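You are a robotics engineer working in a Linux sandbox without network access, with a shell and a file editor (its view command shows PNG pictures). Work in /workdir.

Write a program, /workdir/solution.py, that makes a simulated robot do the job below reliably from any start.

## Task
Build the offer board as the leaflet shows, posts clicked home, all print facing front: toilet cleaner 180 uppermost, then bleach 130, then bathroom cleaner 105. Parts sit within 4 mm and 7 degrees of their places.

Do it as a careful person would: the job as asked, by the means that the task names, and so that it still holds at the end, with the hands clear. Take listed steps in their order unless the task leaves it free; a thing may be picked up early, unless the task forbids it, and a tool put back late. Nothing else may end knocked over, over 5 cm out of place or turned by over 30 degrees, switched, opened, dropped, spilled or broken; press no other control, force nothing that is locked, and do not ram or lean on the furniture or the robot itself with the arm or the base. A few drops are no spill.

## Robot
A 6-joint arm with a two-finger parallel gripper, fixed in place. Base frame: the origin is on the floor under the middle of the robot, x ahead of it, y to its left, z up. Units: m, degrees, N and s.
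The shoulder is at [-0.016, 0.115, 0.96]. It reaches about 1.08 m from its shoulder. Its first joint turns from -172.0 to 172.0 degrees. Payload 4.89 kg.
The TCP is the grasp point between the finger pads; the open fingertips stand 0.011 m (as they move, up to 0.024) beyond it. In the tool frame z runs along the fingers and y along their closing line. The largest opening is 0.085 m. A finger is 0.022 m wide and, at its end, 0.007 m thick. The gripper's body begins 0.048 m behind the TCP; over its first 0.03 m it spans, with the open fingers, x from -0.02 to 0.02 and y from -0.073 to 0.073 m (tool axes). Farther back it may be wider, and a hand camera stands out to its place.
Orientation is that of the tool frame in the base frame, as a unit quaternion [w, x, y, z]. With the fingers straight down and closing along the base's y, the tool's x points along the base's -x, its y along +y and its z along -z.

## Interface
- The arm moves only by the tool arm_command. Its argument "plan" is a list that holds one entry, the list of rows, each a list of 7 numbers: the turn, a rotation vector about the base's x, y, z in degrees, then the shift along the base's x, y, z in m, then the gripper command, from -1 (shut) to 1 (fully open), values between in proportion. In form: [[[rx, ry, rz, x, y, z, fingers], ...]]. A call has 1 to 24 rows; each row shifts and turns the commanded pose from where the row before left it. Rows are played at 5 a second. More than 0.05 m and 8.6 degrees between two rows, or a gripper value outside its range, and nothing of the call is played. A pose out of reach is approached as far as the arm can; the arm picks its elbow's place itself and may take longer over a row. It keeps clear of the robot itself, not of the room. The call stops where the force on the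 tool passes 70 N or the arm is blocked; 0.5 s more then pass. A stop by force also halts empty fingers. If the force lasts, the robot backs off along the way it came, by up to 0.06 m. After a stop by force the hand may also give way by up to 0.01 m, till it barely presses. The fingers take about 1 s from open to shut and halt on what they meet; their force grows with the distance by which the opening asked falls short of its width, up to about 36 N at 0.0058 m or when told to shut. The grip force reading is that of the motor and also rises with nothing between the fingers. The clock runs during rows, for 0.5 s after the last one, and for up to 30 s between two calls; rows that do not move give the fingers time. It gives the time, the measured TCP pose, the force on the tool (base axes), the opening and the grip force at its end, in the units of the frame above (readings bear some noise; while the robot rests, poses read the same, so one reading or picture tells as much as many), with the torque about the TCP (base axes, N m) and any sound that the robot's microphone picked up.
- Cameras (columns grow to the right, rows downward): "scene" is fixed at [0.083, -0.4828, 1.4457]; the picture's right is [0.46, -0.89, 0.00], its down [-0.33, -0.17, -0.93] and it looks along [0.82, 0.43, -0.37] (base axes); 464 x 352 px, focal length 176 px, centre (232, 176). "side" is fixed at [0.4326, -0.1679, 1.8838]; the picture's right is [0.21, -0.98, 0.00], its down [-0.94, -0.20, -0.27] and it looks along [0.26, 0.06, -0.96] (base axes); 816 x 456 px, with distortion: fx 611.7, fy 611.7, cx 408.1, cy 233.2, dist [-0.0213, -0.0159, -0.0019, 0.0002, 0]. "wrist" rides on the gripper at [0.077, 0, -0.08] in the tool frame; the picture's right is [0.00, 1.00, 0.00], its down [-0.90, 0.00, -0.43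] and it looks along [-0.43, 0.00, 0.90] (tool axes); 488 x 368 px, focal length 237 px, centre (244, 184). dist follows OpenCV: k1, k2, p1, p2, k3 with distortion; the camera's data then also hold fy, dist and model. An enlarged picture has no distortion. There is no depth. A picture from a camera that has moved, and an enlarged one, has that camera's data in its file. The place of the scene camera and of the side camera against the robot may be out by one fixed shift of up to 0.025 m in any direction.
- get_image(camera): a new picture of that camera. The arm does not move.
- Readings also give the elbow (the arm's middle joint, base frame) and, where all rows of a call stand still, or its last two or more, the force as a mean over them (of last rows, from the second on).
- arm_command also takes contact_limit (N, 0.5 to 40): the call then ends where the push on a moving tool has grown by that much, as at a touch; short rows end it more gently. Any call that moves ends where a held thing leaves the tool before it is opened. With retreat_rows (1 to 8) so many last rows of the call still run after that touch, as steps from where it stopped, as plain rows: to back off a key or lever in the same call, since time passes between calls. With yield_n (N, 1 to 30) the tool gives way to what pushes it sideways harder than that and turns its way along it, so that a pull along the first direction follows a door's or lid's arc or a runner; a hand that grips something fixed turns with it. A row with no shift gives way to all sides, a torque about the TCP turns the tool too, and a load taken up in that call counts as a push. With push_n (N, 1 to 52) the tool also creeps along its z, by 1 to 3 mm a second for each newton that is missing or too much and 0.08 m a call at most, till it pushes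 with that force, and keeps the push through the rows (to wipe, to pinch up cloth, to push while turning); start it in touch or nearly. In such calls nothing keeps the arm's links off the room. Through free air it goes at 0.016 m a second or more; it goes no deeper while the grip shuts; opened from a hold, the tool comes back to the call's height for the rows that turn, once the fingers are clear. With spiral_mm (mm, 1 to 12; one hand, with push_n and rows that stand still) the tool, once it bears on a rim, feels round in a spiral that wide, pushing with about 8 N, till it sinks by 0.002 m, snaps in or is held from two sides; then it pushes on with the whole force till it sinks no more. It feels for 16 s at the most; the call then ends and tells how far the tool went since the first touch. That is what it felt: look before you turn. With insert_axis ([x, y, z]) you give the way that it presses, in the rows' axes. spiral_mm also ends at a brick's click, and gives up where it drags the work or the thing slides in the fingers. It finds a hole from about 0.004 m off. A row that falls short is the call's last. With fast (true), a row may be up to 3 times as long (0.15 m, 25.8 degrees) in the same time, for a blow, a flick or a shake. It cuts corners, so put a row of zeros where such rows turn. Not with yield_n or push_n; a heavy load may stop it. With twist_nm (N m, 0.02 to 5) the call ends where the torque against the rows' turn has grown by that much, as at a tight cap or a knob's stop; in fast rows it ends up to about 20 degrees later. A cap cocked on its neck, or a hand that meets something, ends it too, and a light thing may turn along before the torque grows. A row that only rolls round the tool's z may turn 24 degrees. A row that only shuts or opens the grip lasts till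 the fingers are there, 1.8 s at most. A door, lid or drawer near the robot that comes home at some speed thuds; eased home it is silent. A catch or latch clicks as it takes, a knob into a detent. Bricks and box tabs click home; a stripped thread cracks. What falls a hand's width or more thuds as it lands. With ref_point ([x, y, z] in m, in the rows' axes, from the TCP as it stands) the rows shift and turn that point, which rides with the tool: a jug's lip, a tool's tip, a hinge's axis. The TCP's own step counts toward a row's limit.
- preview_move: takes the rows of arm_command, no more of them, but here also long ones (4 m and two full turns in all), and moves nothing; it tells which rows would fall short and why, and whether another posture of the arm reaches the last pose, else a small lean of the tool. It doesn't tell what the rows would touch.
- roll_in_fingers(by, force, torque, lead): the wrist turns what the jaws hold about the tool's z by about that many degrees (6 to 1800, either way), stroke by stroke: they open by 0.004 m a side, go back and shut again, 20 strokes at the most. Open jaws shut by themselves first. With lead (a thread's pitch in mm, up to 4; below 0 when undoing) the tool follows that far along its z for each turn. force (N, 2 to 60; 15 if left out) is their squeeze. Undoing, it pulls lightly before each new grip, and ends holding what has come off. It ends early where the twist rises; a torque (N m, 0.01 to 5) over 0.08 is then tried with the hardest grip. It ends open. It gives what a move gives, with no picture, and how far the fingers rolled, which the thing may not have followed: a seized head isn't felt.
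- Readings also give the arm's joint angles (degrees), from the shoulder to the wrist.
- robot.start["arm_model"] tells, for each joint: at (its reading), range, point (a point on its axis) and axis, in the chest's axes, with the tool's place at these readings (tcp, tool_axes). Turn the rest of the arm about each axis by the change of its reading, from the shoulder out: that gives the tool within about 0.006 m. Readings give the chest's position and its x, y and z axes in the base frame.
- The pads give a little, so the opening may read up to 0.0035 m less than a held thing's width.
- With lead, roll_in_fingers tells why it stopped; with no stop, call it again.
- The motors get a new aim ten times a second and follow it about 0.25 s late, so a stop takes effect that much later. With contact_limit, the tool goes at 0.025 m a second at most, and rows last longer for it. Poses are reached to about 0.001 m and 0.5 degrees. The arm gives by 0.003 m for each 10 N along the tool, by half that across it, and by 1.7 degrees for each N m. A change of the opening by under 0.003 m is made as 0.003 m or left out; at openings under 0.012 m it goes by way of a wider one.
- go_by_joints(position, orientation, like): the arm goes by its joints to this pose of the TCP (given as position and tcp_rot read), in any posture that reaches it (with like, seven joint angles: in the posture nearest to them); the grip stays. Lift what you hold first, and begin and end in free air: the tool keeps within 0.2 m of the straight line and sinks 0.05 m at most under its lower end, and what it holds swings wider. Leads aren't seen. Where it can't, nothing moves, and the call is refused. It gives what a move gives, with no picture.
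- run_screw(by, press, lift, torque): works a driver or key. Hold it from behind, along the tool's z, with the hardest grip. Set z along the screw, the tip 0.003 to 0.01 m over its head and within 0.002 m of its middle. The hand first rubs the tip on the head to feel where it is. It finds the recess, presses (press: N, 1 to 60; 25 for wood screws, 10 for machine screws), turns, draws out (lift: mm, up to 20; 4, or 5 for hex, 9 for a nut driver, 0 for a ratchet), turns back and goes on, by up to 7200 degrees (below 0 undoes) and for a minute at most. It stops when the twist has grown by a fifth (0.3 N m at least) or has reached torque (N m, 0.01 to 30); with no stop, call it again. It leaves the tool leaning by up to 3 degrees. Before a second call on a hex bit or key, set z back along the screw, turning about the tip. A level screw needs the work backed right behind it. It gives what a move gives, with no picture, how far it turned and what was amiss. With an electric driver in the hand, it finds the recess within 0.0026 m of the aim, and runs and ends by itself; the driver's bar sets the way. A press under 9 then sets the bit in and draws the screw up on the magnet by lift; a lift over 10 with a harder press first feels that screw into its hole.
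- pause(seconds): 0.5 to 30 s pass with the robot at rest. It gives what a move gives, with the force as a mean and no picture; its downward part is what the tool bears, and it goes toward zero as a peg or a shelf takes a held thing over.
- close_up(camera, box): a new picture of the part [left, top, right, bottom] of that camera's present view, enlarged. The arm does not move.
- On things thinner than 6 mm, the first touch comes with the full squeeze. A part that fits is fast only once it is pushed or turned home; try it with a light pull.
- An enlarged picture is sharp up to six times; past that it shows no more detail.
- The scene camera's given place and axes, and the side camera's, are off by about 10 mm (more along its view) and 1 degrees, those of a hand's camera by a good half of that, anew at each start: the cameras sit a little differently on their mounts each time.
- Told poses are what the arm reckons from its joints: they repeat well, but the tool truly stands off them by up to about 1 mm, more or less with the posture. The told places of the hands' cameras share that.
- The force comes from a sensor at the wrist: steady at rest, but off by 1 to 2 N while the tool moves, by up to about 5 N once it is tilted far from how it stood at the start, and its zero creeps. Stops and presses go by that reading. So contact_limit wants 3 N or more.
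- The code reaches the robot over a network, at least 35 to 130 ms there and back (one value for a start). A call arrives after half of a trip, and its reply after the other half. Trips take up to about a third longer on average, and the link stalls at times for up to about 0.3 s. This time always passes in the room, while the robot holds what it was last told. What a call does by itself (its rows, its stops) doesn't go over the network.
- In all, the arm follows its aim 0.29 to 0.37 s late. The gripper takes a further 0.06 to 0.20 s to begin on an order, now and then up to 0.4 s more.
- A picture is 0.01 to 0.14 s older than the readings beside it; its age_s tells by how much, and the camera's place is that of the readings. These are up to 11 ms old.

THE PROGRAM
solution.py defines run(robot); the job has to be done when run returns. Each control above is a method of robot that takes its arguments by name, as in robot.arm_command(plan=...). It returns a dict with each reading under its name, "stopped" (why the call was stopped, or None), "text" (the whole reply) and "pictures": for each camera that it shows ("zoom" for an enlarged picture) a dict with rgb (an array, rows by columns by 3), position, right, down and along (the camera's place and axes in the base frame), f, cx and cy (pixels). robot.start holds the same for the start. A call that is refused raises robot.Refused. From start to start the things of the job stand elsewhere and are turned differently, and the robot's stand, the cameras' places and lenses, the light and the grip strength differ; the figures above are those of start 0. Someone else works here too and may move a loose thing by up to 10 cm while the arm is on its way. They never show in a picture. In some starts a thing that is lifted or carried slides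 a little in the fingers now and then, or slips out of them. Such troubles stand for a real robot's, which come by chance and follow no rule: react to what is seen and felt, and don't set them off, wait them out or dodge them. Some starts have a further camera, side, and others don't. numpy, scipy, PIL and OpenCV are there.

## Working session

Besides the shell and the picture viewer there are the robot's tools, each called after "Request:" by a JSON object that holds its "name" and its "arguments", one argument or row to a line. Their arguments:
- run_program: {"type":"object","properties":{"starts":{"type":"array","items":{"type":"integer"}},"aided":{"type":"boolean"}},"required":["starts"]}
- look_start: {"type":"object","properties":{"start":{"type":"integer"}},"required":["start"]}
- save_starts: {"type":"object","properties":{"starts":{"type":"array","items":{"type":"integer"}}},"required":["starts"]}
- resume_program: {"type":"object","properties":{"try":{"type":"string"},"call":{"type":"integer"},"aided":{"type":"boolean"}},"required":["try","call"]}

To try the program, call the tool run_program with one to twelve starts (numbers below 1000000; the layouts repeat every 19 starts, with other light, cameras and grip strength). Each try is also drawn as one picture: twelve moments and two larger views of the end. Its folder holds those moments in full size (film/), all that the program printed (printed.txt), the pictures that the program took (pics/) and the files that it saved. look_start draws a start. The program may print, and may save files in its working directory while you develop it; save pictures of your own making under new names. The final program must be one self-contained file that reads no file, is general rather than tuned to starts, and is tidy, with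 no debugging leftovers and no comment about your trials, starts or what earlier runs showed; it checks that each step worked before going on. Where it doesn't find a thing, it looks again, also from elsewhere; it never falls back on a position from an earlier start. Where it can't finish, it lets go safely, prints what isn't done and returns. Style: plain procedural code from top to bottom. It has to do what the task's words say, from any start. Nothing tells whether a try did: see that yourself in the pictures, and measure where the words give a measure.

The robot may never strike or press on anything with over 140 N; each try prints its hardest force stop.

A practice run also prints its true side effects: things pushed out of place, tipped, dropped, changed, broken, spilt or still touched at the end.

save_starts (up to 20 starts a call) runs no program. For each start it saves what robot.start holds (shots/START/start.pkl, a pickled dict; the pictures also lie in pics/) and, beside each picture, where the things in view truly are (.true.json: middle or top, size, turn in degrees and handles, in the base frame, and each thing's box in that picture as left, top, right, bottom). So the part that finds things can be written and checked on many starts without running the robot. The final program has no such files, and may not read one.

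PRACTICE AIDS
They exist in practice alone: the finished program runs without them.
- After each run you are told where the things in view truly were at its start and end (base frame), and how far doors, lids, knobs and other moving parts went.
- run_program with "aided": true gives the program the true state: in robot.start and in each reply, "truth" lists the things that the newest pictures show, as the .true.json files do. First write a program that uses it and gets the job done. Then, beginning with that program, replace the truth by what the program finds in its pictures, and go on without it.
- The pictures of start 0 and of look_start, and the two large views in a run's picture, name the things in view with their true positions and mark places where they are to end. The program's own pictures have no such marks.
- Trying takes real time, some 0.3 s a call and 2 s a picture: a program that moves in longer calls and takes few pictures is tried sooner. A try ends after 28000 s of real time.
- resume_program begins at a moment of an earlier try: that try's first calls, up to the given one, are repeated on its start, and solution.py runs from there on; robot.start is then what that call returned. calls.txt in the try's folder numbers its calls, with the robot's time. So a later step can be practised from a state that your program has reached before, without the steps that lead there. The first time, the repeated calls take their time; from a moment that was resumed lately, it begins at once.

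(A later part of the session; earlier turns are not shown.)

```bash
cd /workdir; rm -rf /tmp/src_B; cp -r src /tmp/src_B; python final.py; cp solution.py /tmp/final_B.py; python -c "import ast;ast.parse(open('solution.py').read())"; sed -n 1,700p solution.py
```

```text
2232 lines
"""Builds the offer board of the leaflet: posts, three priced panels, header, caps and star.

Every part is found and measured with the wrist camera, by fitting its known shape to the
pictures. Poses are 4 x 4 matrices. A part's own axes are those it has in the finished board
(x to the back, y to the left, z up), with the origin in the middle of its lower edge.
"""
from contextlib import suppress
from functools import cache
from itertools import groupby, islice, product
from types import SimpleNamespace

import cv2
import numpy as np
from scipy.ndimage import gaussian_filter1d
from scipy.optimize import least_squares
from scipy.spatial.transform import Rotation
from scipy.special import ndtr

job = SimpleNamespace(random=np.random.default_rng(0))


class Setback(Exception):
    """A step did not work; the text says why."""


class Missing(Setback):
    """A part was looked for everywhere, in vain."""


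# ---------------------------------------------------------------- poses and boxes

def shift(x=0.0, y=0.0, z=0.0):
    pose = np.eye(4)
    pose[:3, 3] = x, y, z
    return pose


def turn(x=0.0, y=0.0, z=0.0):
    """The pose of a rotation vector in degrees."""
    pose = np.eye(4)
    pose[:3, :3] = Rotation.from_rotvec([x, y, z], degrees=True).as_matrix()
    return pose


def inverse(pose):
    return np.linalg.inv(pose)


def apply(pose, points):
    return np.asarray(points) @ pose[:3, :3].T + pose[:3, 3]


def turn_between(a, b):
    """The rotation vector (degrees, base axes) that takes pose a to pose b."""
    return Rotation.from_matrix(b[:3, :3] @ a[:3, :3].T).as_rotvec(degrees=True)


def distance(a, b):
    return float(np.linalg.norm(a[:3, 3] - b[:3, 3]))


def angle(a, b):
    return float(np.linalg.norm(turn_between(a, b)))


def nudged(pose, step):
    """The pose moved in its own axes by three shifts (m) and three turns (rad)."""
    return pose @ shift(*step[:3]) @ turn(*np.degrees(step[3:]))


def box(x0, x1, y0, y1, z0, z1):
    """A set of one box. Each box is a 3 x 5 array: its axes, its middle, its half sizes."""
    low, high = np.array([x0, y0, z0]), np.array([x1, y1, z1])
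    return np.c_[np.eye(3), (low + high) / 2, np.abs(high - low) / 2][None]


def joined(*sets):
    return np.concatenate([np.zeros((0, 3, 5)), *sets])


def placed(pose, boxes):
    boxes = boxes.copy()
    boxes[:, :, :4] = pose[:3, :3] @ boxes[:, :, :4]
    boxes[:, :, 3] += pose[:3, 3]
    return boxes


def corners(boxes):
    signs = np.array([[x, y, z] for x in (-1, 1) for y in (-1, 1) for z in (-1, 1)])
    return np.einsum("nij,nkj->nki", boxes[:, :, :3], signs * boxes[:, None, :, 4]) + boxes[:, None, :, 3]


def gap(first, second, limit=0.03):
    """The least distance between two sets of boxes, up to the limit; below 0 they overlap."""
    reach = [np.einsum("nij,nj->ni", np.abs(s[:, :, :3]), s[:, :, 4]) for s in (first, second)]
    apart = np.abs(first[:, None, :, 3] - second[None, :, :, 3]) - reach[0][:, None] - reach[1][None]
    i, j = np.nonzero(apart.max(2) < limit)
    if not len(i):
        return limit
    a, b = first[i], second[j]
    axes_a, axes_b = a[:, :, :3].transpose(0, 2, 1), b[:, :, :3].transpose(0, 2, 1)
    crossed = np.cross(axes_a[:, :, None], axes_b[:, None]).reshape(-1, 9, 3)
    crossed /= np.maximum(np.linalg.norm(crossed, axis=2, keepdims=True), 1e-6)
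    axes = np.concatenate([axes_a, axes_b, crossed], 1)
    free = np.abs(axes @ (a[:, :, 3:4] - b[:, :, 3:4]))
    for s in (a, b):
        free -= np.abs(axes @ s[:, :, :3]) @ s[:, :, 4:]
    free[np.linalg.norm(axes, axis=2) < 0.5] = -1.0
    return min(limit, float(free.max(1).min()))


def hidden(eye, points, boxes):
    """Which of the points some box hides from the eye."""
    start = np.einsum("nij,ni->nj", boxes[:, :, :3], eye - boxes[:, :, 3])[:, None]
    way = (points - eye) @ boxes[:, :, :3]
    way[np.abs(way) < 1e-9] = 1e-9
    half = np.maximum(boxes[:, None, :, 4] - 0.0002, 0)
    a, b = (-half - start) / way, (half - start) / way
    enter, leave = np.minimum(a, b).max(2), np.maximum(a, b).min(2)
    return ((enter < leave) & (enter < 1) & (leave > 0)).any(0)


# ---------------------------------------------------------------- the kit

def outline(points):
    points = np.array(points, float)
    return np.stack([points, np.roll(points, -1, 0)], 1)


def level_outline(half_x, half_y, z, x=0.0, y=0.0):
    return outline([(x + i * half_x, y + j * half_y, z) for i, j in ((-1, -1), (1, -1), (1, 1), (-1, 1))])


def box_edges(boxes):
    pairs = [(i, i | bit) for i in range(8) for bit in (1, 2, 4) if not i & bit]
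    return corners(boxes)[:, pairs].reshape(-1, 2, 3)


def shape(boxes, *edges):
    """Solid boxes, which hide and collide, and the edges that show in pictures."""
    points = corners(boxes).reshape(-1, 3)
    return SimpleNamespace(boxes=boxes, edges=np.concatenate(edges), middle=(points.min(0) + points.max(0)) / 2,
                           size=np.linalg.norm(np.ptp(points, axis=0)))


OFFERS = [("bathroom cleaner", "orange", "105"), ("bleach", "blue", "130"), ("toilet cleaner", "teal", "180")]
POST_Y = (0.111, -0.111)
POST_LENGTH = 0.2155
SOCKET_DEPTH = 0.015
PANEL_HEIGHT = 0.05
SLOT_X, SLOT_Y = -0.0206, (-0.002, -0.036, -0.070)
LEDGE_TOP, SLOT_FLOOR = 0.010, 0.003
HEADER_TOP, STAR_DEPTH = 0.053, 0.012
CAP_DEPTH = 0.01


def base_shape():
    """The base, with its origin on top, midway between the sockets."""
    slab = box(-0.05, 0.04, -0.14, 0.14, -0.0195, 0)
    stripe = outline([(-0.0502, 0.1355 * i, z) for i, z in ((-1, -0.0037), (1, -0.0037), (1, -0.0167), (-1, -0.0167))])
    return shape(slab, box_edges(slab), stripe, *[level_outline(0.0093, 0.0133, 0, y=y) for y in POST_Y])


def post_shape():
    bar = box(-0.008, 0.008, -0.012, 0.012, 0, POST_LENGTH)
    grooves = box_edges(box(-0.0023, 0.0023, -0.012, 0.012, 0.02, POST_LENGTH - 0.005))
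    return shape(bar, [e for e in box_edges(bar) if e[:, 2].min() < 0.1],
                 [e for e in grooves if e[0, 2] != e[1, 2]], level_outline(0.0028, 0.0011, POST_LENGTH),
                 *[level_outline(0.00165, 0.012, POST_LENGTH, x=x) for x in (-0.00635, 0.00635)])


def panel_shape():
    boxes = joined(box(-0.002, 0.002, -0.1075, 0.1075, 0, PANEL_HEIGHT),
                   box(-0.028, -0.002, -0.092, 0.092, 0, LEDGE_TOP))
    return shape(boxes, box_edges(boxes), *[level_outline(0.0035, 0.0147, LEDGE_TOP, SLOT_X, y) for y in SLOT_Y])


def header_shape():
    boxes = joined(box(-0.002, 0.002, -0.1075, 0.1075, 0, 0.04), box(-0.007, 0.007, -0.016, 0.016, 0.039, HEADER_TOP))
    return shape(boxes, box_edges(boxes), level_outline(0.0035, 0.0095, HEADER_TOP))


def tile_shape():
    plate = box(-0.002, 0.002, -0.013, 0.013, 0, 0.04)
    return shape(plate, box_edges(plate))


def cap_shape():
    block = box(-0.012, 0.012, -0.016, 0.016, 0, 0.016)
    return shape(block, box_edges(block), level_outline(0.0095, 0.0135, 0))


def star_shape():
    square = box(-0.002, 0.002, -0.0208, 0.0208, -0.0208, 0.0208)
    boxes = joined(*[placed(shift(z=0.044) @ turn(x=a), square) for a in (15, 45, 75)],
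                   box(-0.002, 0.002, -0.008, 0.008, 0, 0.03))
    rim = [((0.024 if k % 2 else 0.03) * np.sin(k * np.pi / 12),
            0.044 + (0.024 if k % 2 else 0.03) * np.cos(k * np.pi / 12)) for k in range(-10, 11)]
    rim += [(0.008, 0.0205), (0.008, 0.0), (-0.008, 0.0), (-0.008, 0.0205)]
    return shape(boxes, *[outline([(x, y, z) for y, z in rim]) for x in (-0.002, 0.002)],
                 [[(-0.002, y, z), (0.002, y, z)] for y, z in rim])


SHAPES = {"base": base_shape(), "post": post_shape(), "panel": panel_shape(), "header": header_shape(),
          "tile": tile_shape(), "cap": cap_shape(), "star": star_shape()}
# The turns that lay each kind on a side, and those that leave its outline the same.
RESTS = {"post": [turn(), turn(y=90), turn(x=90)], "panel": [turn(), turn(y=90), turn(y=-123)],
         "header": [turn(), turn(y=83), turn(y=97)], "tile": [turn(), turn(y=90), turn(x=90)],
         "cap": [turn(), turn(y=90), turn(x=90)], "star": [turn(), turn(y=90)]}
FLIPS = [turn(x=180), turn(y=180), turn(z=180)]
LOOKALIKES = {"post": FLIPS[:1], "cap": FLIPS[:1], "header": FLIPS[2:], "star": FLIPS[2:],
              "tile": FLIPS, "panel": FLIPS}
# The printed field on the front of a part: half its width, its lower and its upper end.
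PRINT_FIELDS = {"tile": (0.0115, 0.01, 0.038), "header": (0.08, 0.012, 0.032), "star": (0.019, 0.036, 0.052)}
DIGITS = dict(zip("01234578", np.array([[[dot == "#" for dot in cell] for cell in row.split()] for row in """
    ...####... ...####... ...####... ...####... .....###.. .#######.. .########. ...####...
    ..######.. ...####... ..######.. ..######.. ....####.. .#######.. .########. ..######..
    .###..###. ....###... .###..###. ..##..###. ....####.. .###...... ......##.. .###..###.
    .##....##. ....###... ..#...###. ......###. ...#####.. .###...... ......##.. .###..###.
    .##....##. ....###... ......###. .....###.. ..###.##.. .#######.. .....###.. ..######..
    .##....##. ....###... .....###.. ....####.. ..##..##.. .########. .....##... ..######..
    .##....##. ....###... .....###.. ....####.. .###..##.. .###..###. ....###... .###..###.
    .##....##. ....###... ....###... ......###. ####.####. ......###. ....##.... .###..###.
    .###..###. ....###... ..####.... ..#...###. #########. ..#...###. ...###.... .###..###.
    .########. ....###... .######... .###..###. .########. .########. ...###.... .########.
    ..######.. ....###... .########. ..######.. ......##.. ..######.. ...##..... ..######..
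    ...####... ....###... .########. ...####... ......##.. ...####... ...##..... ...####...
    """.strip().splitlines()], np.float32).transpose(1, 0, 2)))


# ---------------------------------------------------------------- what stands where

# The table, the tray and its holders, in axes that lie on top of the base as it comes on the tray.
TRAY_TOP, TABLE_TOP, TABLE_FRONT = -0.022, -0.031, -0.237
TABLE = box(TABLE_FRONT, 0.5, -0.6, 0.62, -0.1, TABLE_TOP)
TRAY = joined(box(-0.2, 0.12, -0.41, 0.41, TABLE_TOP, TRAY_TOP), box(-0.185, -0.049, -0.385, -0.16, TRAY_TOP, -0.013),
              box(-0.162, -0.138, -0.025, 0.025, TRAY_TOP, -0.013), box(0.066, 0.094, 0.17, 0.4, TRAY_TOP, -0.012),
              box(0.035, 0.085, -0.3475, -0.1975, TRAY_TOP, -0.005))
# Room that the arm keeps out of: the cloths and the leaflet behind the tray, and beyond the table's ends.
KEEP_OUT = joined(box(0.17, 0.5, -0.6, 0.6, -0.031, 0.05),
                  placed(shift(0.165, 0, -0.031) @ turn(y=24), box(0, 0.2, -0.56, -0.07, 0, 0.31)),
                  box(-0.9, 0.5, -0.9, -0.595, -0.1, 1), box(TABLE_FRONT, 0.5, 0.72, 0.9, -0.1, 0.3))
# Where a post may stand while it is not known where it is.
POST_ROOM = box(-0.02, 0.09, -0.35, 0.14, 0, 0.215)
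HOLDERS = {"post": [shift(0.06, y, -0.02) for y in (-0.225, -0.32)],
           "tile": [shift(x, y, -0.02) for x in (-0.165, -0.117, -0.069) for y in (-0.185, -0.243, -0.301, -0.359)],
           "header": [shift(0.08, 0.285, -0.02)], "star": [shift(-0.15, 0, -0.02)], "panel": [], "cap": []}
# The slots in the holders: half their sizes in x and y, and their depth.
HOLDER_SLOTS = {"post": (0.0082, 0.0122, 0.015), "tile": (0.0021, 0.0135, 0.007), "header": (0.0021, 0.108, 0.008),
                "star": (0.0021, 0.0085, 0.007)}


def new_part(name, kind, colour, parent=None, seat=None, entry=0.0, digit=None):
    """A part ends at its seat in the parent's axes, which lies by entry under where it first touches."""
    part = SimpleNamespace(name=name, kind=kind, colour=colour, shape=SHAPES[kind], parent=parent, seat=seat,
                           entry=entry, digit=digit, pose=None, last_seen=None, sure=False, home=False,
                           clicked=False)
    job.parts.append(part)
    return part


def list_parts():
    """The base, the parts in the order of the leaflet, and the spare figures."""
    job.parts = []
    base = job.base = new_part("base", "base", "dark")
    posts = [new_part(f"{side} post", "post", "grey", base, shift(0, y, -SOCKET_DEPTH), SOCKET_DEPTH)
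             for side, y in zip(("left", "right"), POST_Y)]
    post_top = POST_LENGTH - SOCKET_DEPTH
    for row, (name, colour, price) in enumerate(OFFERS):
        level = row * PANEL_HEIGHT
        panel = new_part(f"{name} panel", "panel", colour, base, shift(z=level), post_top - level)
        for digit, y in zip(price, SLOT_Y):
            new_part(f"figure {digit} for the {name}", "tile", "white", panel, shift(SLOT_X, y, SLOT_FLOOR),
                     LEDGE_TOP - SLOT_FLOOR, digit)
    level = len(OFFERS) * PANEL_HEIGHT
    header = new_part("header", "header", "yellow", base, shift(z=level), post_top - level)
    for post in posts:
        new_part(f"cap of the {post.name}", "cap", "dark", post, shift(z=POST_LENGTH - CAP_DEPTH), CAP_DEPTH)
    new_part("star", "star", "red", header, shift(z=HEADER_TOP - STAR_DEPTH), STAR_DEPTH)
    for digit in DIGITS:
        if not any(digit in price for _, _, price in OFFERS):
            new_part(f"spare figure {digit}", "tile", "white", digit=digit)


def move_part(part, pose):
    """Corrects the pose of a part, and that of all that is built onto it."""
    for child in job.parts:
        if child.parent is part and child.home:
            move_part(child, pose @ inverse(part.pose) @ child.pose)
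    part.pose = pose


def lose(part, pose):
    part.pose, part.last_seen, part.sure, part.home = None, middle_of(part, pose), False, False
    if part.kind == "post":
        job.unexplored = joined(job.unexplored, POST_ROOM)


def ancestors(part):
    return [part.parent, *ancestors(part.parent)] if part.parent else []


def goal_of(part):
    parent = part.parent
    return (parent.pose if parent.home else goal_of(parent)) @ part.seat


def middle_of(part, pose):
    return apply(pose, part.shape.middle)


def points_of(part, pose):
    return corners(placed(pose, part.shape.boxes)).reshape(-1, 3)


def known_parts(*but):
    """All parts that have been found, but for these and the one in the hand."""
    return [part for part in job.parts if part.pose is not None and not any(part is p for p in (job.held, *but))]


def part_boxes(*but):
    return joined(*[placed(part.pose, part.shape.boxes) for part in known_parts(*but)])


def floors():
    """The level things on which a part can lie."""
    base = [] if job.base.pose is None else [placed(job.base.pose, job.base.shape.boxes)]
    return joined(placed(job.tray, TABLE), placed(job.tray, TRAY), *base)


def solids(*but):
    return joined(placed(job.tray, joined(TABLE, TRAY)), part_boxes(*but))


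def obstacles(*but):
    return joined(solids(*but), placed(job.tray, joined(KEEP_OUT, job.unexplored)))


def level_at(points):
    """The height of the floor under each point."""
    level = np.full(points.shape[:-1], floors()[0, 2, 3] + TABLE[0, 2, 4])
    for floor in floors():
        over = np.all(np.abs((points - floor[:, 3]) @ floor[:, :2]) < floor[:2, 4], -1)
< truncated lines 345-384 >
...p.degrees(joints)
    at_elbow = shift(*SHOULDER) @ turn(z=pan) @ turn(y=lift) @ shift(z=UPPER_ARM) @ turn(y=elbow)
    at_end = at_elbow @ shift(z=FOREARM) @ turn(y=-wrist)
    at_wrist = at_end @ shift(WRIST_LINK, WRIST_SIDE) @ turn(x=90 - tilt)
    return at_elbow, at_end, at_wrist, at_wrist @ shift(z=-WRIST_TO_TCP) @ DOWNWARD @ turn(z=roll)


def fingertip(opening):
    """How far the fingertips stand beyond the TCP."""
    return np.sqrt(0.057 ** 2 - (opening / 2 - 0.0057) ** 2) - 0.033


def hand_boxes(opening):
    """Fingers, linkage, body and camera of the hand in the tool frame; the two pads come first."""
    half, tip = opening / 2, fingertip(opening)
    links = [(0.011, 0.007, 0.038, 0.0), (0.008, 0.0132, 0.04, 0.007), (0.017, 0.017, 0.056, 0.036),
             (0.012, 0.032, 0.056, 0.040)]
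    fingers = [box(-x, x, side * half, side * (half + y), tip - back, tip - front)
               for x, y, back, front in links for side in (-1, 1)]
    wide = 0.052 + half * 0.52
    return joined(*fingers, box(-0.02, 0.02, -wide, wide, -0.06, tip - 0.056),
                  box(-0.02, 0.02, -0.069, 0.069, -0.108, -0.052),
                  box(-0.04, 0.04, -0.021, 0.021, -0.2, -0.088), box(-0.021, 0.021, -0.04, 0.04, -0.2, -0.088),
                  box(-0.032, 0.032, -0.032, 0.032, -0.2, -0.088), box(-0.048, 0, -0.01, 0.01, -0.19, -0.17),
                  box(-0.064, -0.03, -0.02, 0.02, -0.135, -0.078), CAMERA_BOXES)


CAMERA_BOXES = joined(box(0.062, 0.103, -0.019, 0.019, -0.128, -0.081), box(0.03, 0.07, -0.01, 0.01, -0.142, -0.11))
STAND = box(-0.2, 0.19, -0.15, 0.15, 0, 1.0)
FOREARM_BOX = box(-0.04, 0.04, -0.033, 0.047, 0.0, FOREARM)
WRIST_BOXES = box(-0.042, 0.042, -0.055, 0.18, -0.042, 0.042), box(-0.11, 0.042, -0.042, 0.042, -0.06, 0.06)


def robot_boxes(tool, hand):
    """The boxes of the hand and of the outer arm at a tool pose, or None if it is out of reach."""
    joints = joints_for(tool)
    if joints is None:
        return None
    at_elbow, at_end, at_wrist, _ = arm_frames(joints)
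    hand, forearm = placed(tool, hand), placed(at_elbow, FOREARM_BOX)
    wrist = joined(placed(at_end, WRIST_BOXES[0]), placed(at_wrist, WRIST_BOXES[1]))
    if joints[3] > np.pi and min(gap(hand, forearm), gap(joined(forearm, wrist), STAND)) < 0.008:
        return None
    if joints[4] > np.radians(120) and gap(placed(tool, CAMERA_BOXES), joined(forearm, wrist[:1])) < 0:
        return None
    return joined(hand, forearm, wrist)


def clearance(tools, hand, things):
    """The least gap between the robot and the things over these tool poses; -1 if out of reach."""
    sets = [robot_boxes(tool, hand) for tool in tools]
    return -1.0 if any(s is None for s in sets) else gap(joined(*sets), things)


# ---------------------------------------------------------------- moving

def note(reply):
    """Keeps the readings of a reply."""
    w, x, y, z = reply["tcp_rot"]
    job.tool = shift(*reply["position"])
    job.tool[:3, :3] = Rotation.from_quat([x, y, z, w]).as_matrix()
    job.force = np.array(reply.get("mean force", reply["force"]))
    job.opening = reply["grip_width"]
    job.clicked |= any(word in reply["text"].partition("heard:")[2] for word in ("snap", "click"))
    if job.held and job.opening < 0.4 * job.move.grip.width:
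        part, job.held, job.aim = job.held, None, job.tool
        lose(part, job.tool @ job.in_hand)
        raise Setback("it slipped out of the fingers")


def play(tools, rest=0, **options):
    """Moves the commanded pose through these tool poses, a row each. False if it was stopped."""
    fingers = float(np.clip(2 * job.asked_opening / FULL_OPENING - 1, -1, 1))
    tools = [job.aim, *tools]
    tools += [tools[-1]] * rest
    for first in range(0, len(tools) - 1, 24):
        batch = tools[first:first + 25]
        rows = [[*turn_between(a, b).tolist(), *(b[:3, 3] - a[:3, 3]).tolist(), fingers]
                for a, b in zip(batch, batch[1:])]
        reply = job.robot.arm_command(plan=[rows], **options)
        note(reply)
        if reply["stopped"] or "out of reach" in reply["text"]:
            job.aim = job.tool
            if "on the row's line" in reply["text"]:
                job.aim = min(lines(batch, 0.0002), key=lambda pose: distance(pose, job.tool))
            return False
        job.aim = batch[-1]
    return True


def line(a, b, step=0.02):
    """Tool poses on the straight way from a (left out) to b."""
    count = int(np.ceil(max(distance(a, b) / step, angle(a, b) / min(7.0, step * 500), 1) - 1e-6))
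    rotation, poses = turn_between(a, b), []
    for share in np.arange(1, count + 1) / count:
        pose = turn(*rotation * share) @ a
        pose[:3, 3] = a[:3, 3] + share * (b[:3, 3] - a[:3, 3])
        poses.append(pose)
    return poses


def lines(stops, step=0.02):
    """Tool poses on straight ways from each of the stops to the next."""
    return [pose for a, b in zip(stops, stops[1:]) for pose in line(a, b, step)]


def swing(a, b):
    """Tool poses from a (left out) to b with the joints turning evenly, starting and ending gently."""
    start, end = joints_for(a), joints_for(b)
    if start is None or end is None:
        return None
    count = int(max(distance(a, b) / 0.03, angle(a, b) / 5.5)) + 2
    while True:
        shares = np.linspace(0, 1, count + 1)[1:]
        shares -= 0.6 * np.sin(2 * np.pi * shares) / (2 * np.pi)
        poses = [arm_frames(start + share * (end - start))[3] for share in shares]
        if all(distance(p, q) < 0.048 and angle(p, q) < 8.4 for p, q in zip([a] + poses, poses)):
            return poses
        count += 1 + count // 8


def set_fingers(opening):
    job.asked_opening = opening
    play([], rest=3)


def lifted(tool, height):
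    """The tool pose raised, and drawn back toward the robot if reach demands it."""
    inward = np.r_[SHOULDER[:2] - tool[:2, 3], 0]
    for back in np.arange(0, 0.2, 0.02):
        pose = shift(*(inward / np.linalg.norm(inward) * back + height * UP)) @ tool
        if joints_for(pose) is not None:
            return pose
    return tool


def in_lane(tool, lane):
    """The tool pose drawn forward to a lane that runs along the front of the board."""
    behind = apply(inverse(job.tray), tool[:3, 3])[0] - lane
    return shift(*-max(behind, 0) * job.tray[:3, 0]) @ tool


def room_along(stops, hand, things, step):
    """The least gap to the things on straight ways between these tool poses."""
    return clearance(lines(stops, step), hand, things)


def room_needed(end, hand, things):
    """The gap to keep next to an end of a way: little less than there is at that end."""
    return np.clip(clearance([end], hand, things) - 0.001, 0.002, 0.012)


def way_up(end, top, hand, things, least):
    """An end of a way raised to this height; None if there is too little room up there or on the way."""
    high = lifted(end, max(top - end[2, 3], 0))
    if clearance([high], hand, things) < least:
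        return None
    return high if room_along([end, high], hand, things, 0.005) >= room_needed(end, hand, things) else None


def crossings(first, last, hand, things, roomy, least):
    """The ways from first to last that have room: straight, and with a part in the hand also along lanes."""
    ways = []
    for lane in (1.0, -0.11, -0.15) if job.held else (1.0,):
        stops = [first, in_lane(first, lane), in_lane(last, lane), last]
        legs = [[b] if np.allclose(a, b) else swing(a, b) for a, b in zip(stops, stops[1:])]
        if None not in legs:
            across = sum(legs, [])
            midway = [pose for pose in across if min(distance(pose, first), distance(pose, last)) > 0.06]
            if clearance(midway, hand, things) >= roomy and room_along(across, hand, things, 0.015) >= least - 0.002:
                ways.append(across)
    return ways


def fall_cost(path):
    """How badly the held part could fall on this way: from how high, and how near the table's front edge."""
    if job.held is None:
        return 0.0
    x, _, z = apply(inverse(job.tray), [middle_of(job.held, tool @ job.in_hand) for tool in path]).T
    heights = np.maximum(z - TABLE_TOP, 0.01)
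    return float((ndtr((TABLE_FRONT - x) / (0.3 * heights)) + 0.2 * heights).sum())


def arch(start, goal, hand, things):
    """Tool poses on the lowest way clear of the things: up, across and down. None if there is none."""
    tops = min(start[2, 3], goal[2, 3]) + np.arange(0.0, 0.42, 0.02)
    for (roomy, least), top in product(((0.029, 0.018), (0.012, 0.01)), tops):
        first, last = (way_up(end, top, hand, things, least) for end in (start, goal))
        if first is None or last is None or not crossings(first, last, hand, things, roomy, least):
            continue
        firsts = [way_up(start, low, hand, things, least) for low in tops[tops < top]] if job.held else []
        paths = [line(start, first, 0.025) + across + line(last, goal, 0.025)
                 for first in firsts + [first] if first is not None
                 for across in crossings(first, last, hand, things, roomy, least)]
        return min(paths, key=fall_cost)
    return None


def edged_out(stops, hand, things):
    """The stops with one more: the best of some random short steps toward more room and height."""
    end, normal = stops[-1], job.random.normal
    steps = [shift(*normal(0, 0.02, 3)) @ end @ turn(*normal(0, 4, 3)) for _ in range(50)]
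    steps.sort(key=lambda step: -clearance([step], hand, things) - 0.3 * step[2, 3])
    tight = room_needed(end, hand, things)
    return stops + [next((step for step in steps if room_along([end, step], hand, things, 0.004) >= tight), end)]


def route(start, goal, hand, things):
    """Tool poses from start to goal, edging out of tight spots at either end. None if there is no way."""
    out, into = [start], [goal]
    for _ in range(12 if joints_for(goal) is not None else 0):
        path = arch(out[-1], into[-1], hand, things)
        if path is not None:
            return lines(out) + path + lines(into[::-1])
        out, into = edged_out(out, hand, things), edged_out(into, hand, things)
    return None


def carried_boxes():
    """The hand and what it holds, the latter also as low as it may slide."""
    hand = joined(hand_boxes(job.opening), hand_boxes(job.asked_opening)[:9])
    if job.held is None:
        return hand
    sunk = shift(*job.tool[2, :3] * -0.012) @ job.in_hand
    return joined(hand, placed(job.in_hand, job.held.shape.boxes), placed(sunk, job.held.shape.boxes))


def route_off_the_edge(start, goal, hand, things):
    """A route on which a part from near the table's front edge is first drawn in, low down. Else None."""
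    ahead = -0.105 - apply(inverse(job.tray), middle_of(job.held, start @ job.in_hand))[0]
    for top in np.arange(start[2, 3], min(start[2, 3] + 0.09, goal[2, 3] - 0.05), 0.02) if ahead > 0.02 else ():
        if (high := way_up(start, top, hand, things, 0.018)) is not None:
            inside = shift(*ahead * job.tray[:3, 0]) @ high
            if room_along([high, inside], hand, things, 0.015) >= 0.018 and (path := arch(inside, goal, hand, things)):
                return lines([start, high, inside], 0.025) + path
    return None


def travel(goal):
    """Takes the hand through free air to the goal, feeling its way where it passes near things."""
    hand, things = carried_boxes(), obstacles()
    paths = route(job.aim, goal, hand, things), job.held and route_off_the_edge(job.aim, goal, hand, things)
    path = min(filter(None, paths), key=fall_cost, default=None)
    if path is None:
        raise Setback("there is no free way for the arm")
    near = [clearance([pose], hand, things) < 0.016 for pose in [job.aim] + path]
    steps = [(near[k] or near[k + 1], pose) for k, pose in enumerate(path)]
    for guarded, group in groupby(steps, key=lambda step: step[0]):
        if not play([pose for _, pose in group], rest=1, **({"contact_limit": 10} if guarded else {})):
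            raise Setback("the arm was stopped on its way")
    if distance(job.aim, job.tool) > 0.0025 or angle(job.aim, job.tool) > 1:
        job.aim = job.tool
        feel_to(goal, 10)


def feel_to(goal, limit):
    """A straight move that must meet nothing before its end."""
    if not play(line(job.aim, goal, 0.005), rest=1, contact_limit=limit) and distance(job.tool, goal) > 0.003:
        raise Setback("the hand met something")


def drawn_back(tool, by):
    """The tool pose clear of a part that was let go: straight up if the fingers point down."""
    steep = tool[2, 2] < -0.8 and abs(tool[2, 1]) < 0.3
    return shift(z=by) @ tool if steep else tool @ shift(z=-by)


def get_clear(least):
    """Lifts what is held, or draws the empty hand back, at least so far and on into free air."""
    hand, things = carried_boxes(), obstacles()
    ends = [shift(z=by) @ job.aim if job.held else drawn_back(job.aim, by) for by in np.arange(least, 0.27, 0.01)]
    feel_to(next((end for end in ends if clearance([end], hand, things) > 0.005), ends[0]), 25)


def viewpoint(target, yaw, slope, span, offset=12):
    """The tool pose whose camera sees the target from this far, along this heading and slope."""
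    eye = apply(shift(*target) @ turn(z=yaw) @ turn(y=-slope), span * UP)
    axes = turn(z=yaw) @ turn(y=offset - slope) @ DOWNWARD
    return shift(*(eye - apply(axes, job.mount[:3, 3]))) @ axes


# ---------------------------------------------------------------- pictures and fitting shapes to them

def camera_pose(picture):
    pose = shift(*picture["position"])
    pose[:3, :3] = Rotation.from_matrix(np.c_[picture["right"], picture["down"], picture["along"]]).as_matrix()
    return pose


def as_view(picture):
    """A wrist picture with the tool pose and the finger opening at which it was taken."""
    rgb = np.asarray(picture["rgb"])
    tool = camera_pose(picture) @ inverse(job.told_mount)
    tool[:3, 3] = job.tool[:3, 3]
    return SimpleNamespace(rgb=rgb, image=np.sqrt(rgb.astype(np.float32) * 255), f=picture["f"], tool=tool,
                           centre=np.array([picture["cx"] - 0.5, picture["cy"] - 0.5]), opening=job.opening)


def project(view, points, mount=None):
    """Pixels and depths of points."""
    local = apply(inverse(view.tool @ (job.mount if mount is None else mount)), points)
    return view.centre + view.f * local[..., :2] / np.maximum(local[..., 2:], 0.01), local[..., 2]


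def eye_of(view):
    return (view.tool @ job.mount)[:3, 3]


def on_level(view, pixels, z):
    """Where the rays of these pixels meet a level plane."""
    flat = (np.asarray(pixels) - view.centre) / view.f
    rays = np.concatenate([flat, np.ones_like(flat[..., :1])], -1) @ (view.tool @ job.mount)[:3, :3].T
    return eye_of(view) + rays * (z - eye_of(view)[2]) / np.minimum(rays[..., 2:], -0.01)


def in_picture(view, pixels, border=0):
    return np.all((pixels >= border) & (pixels <= np.array(view.rgb.shape[1::-1]) - 1 - border), -1)
```

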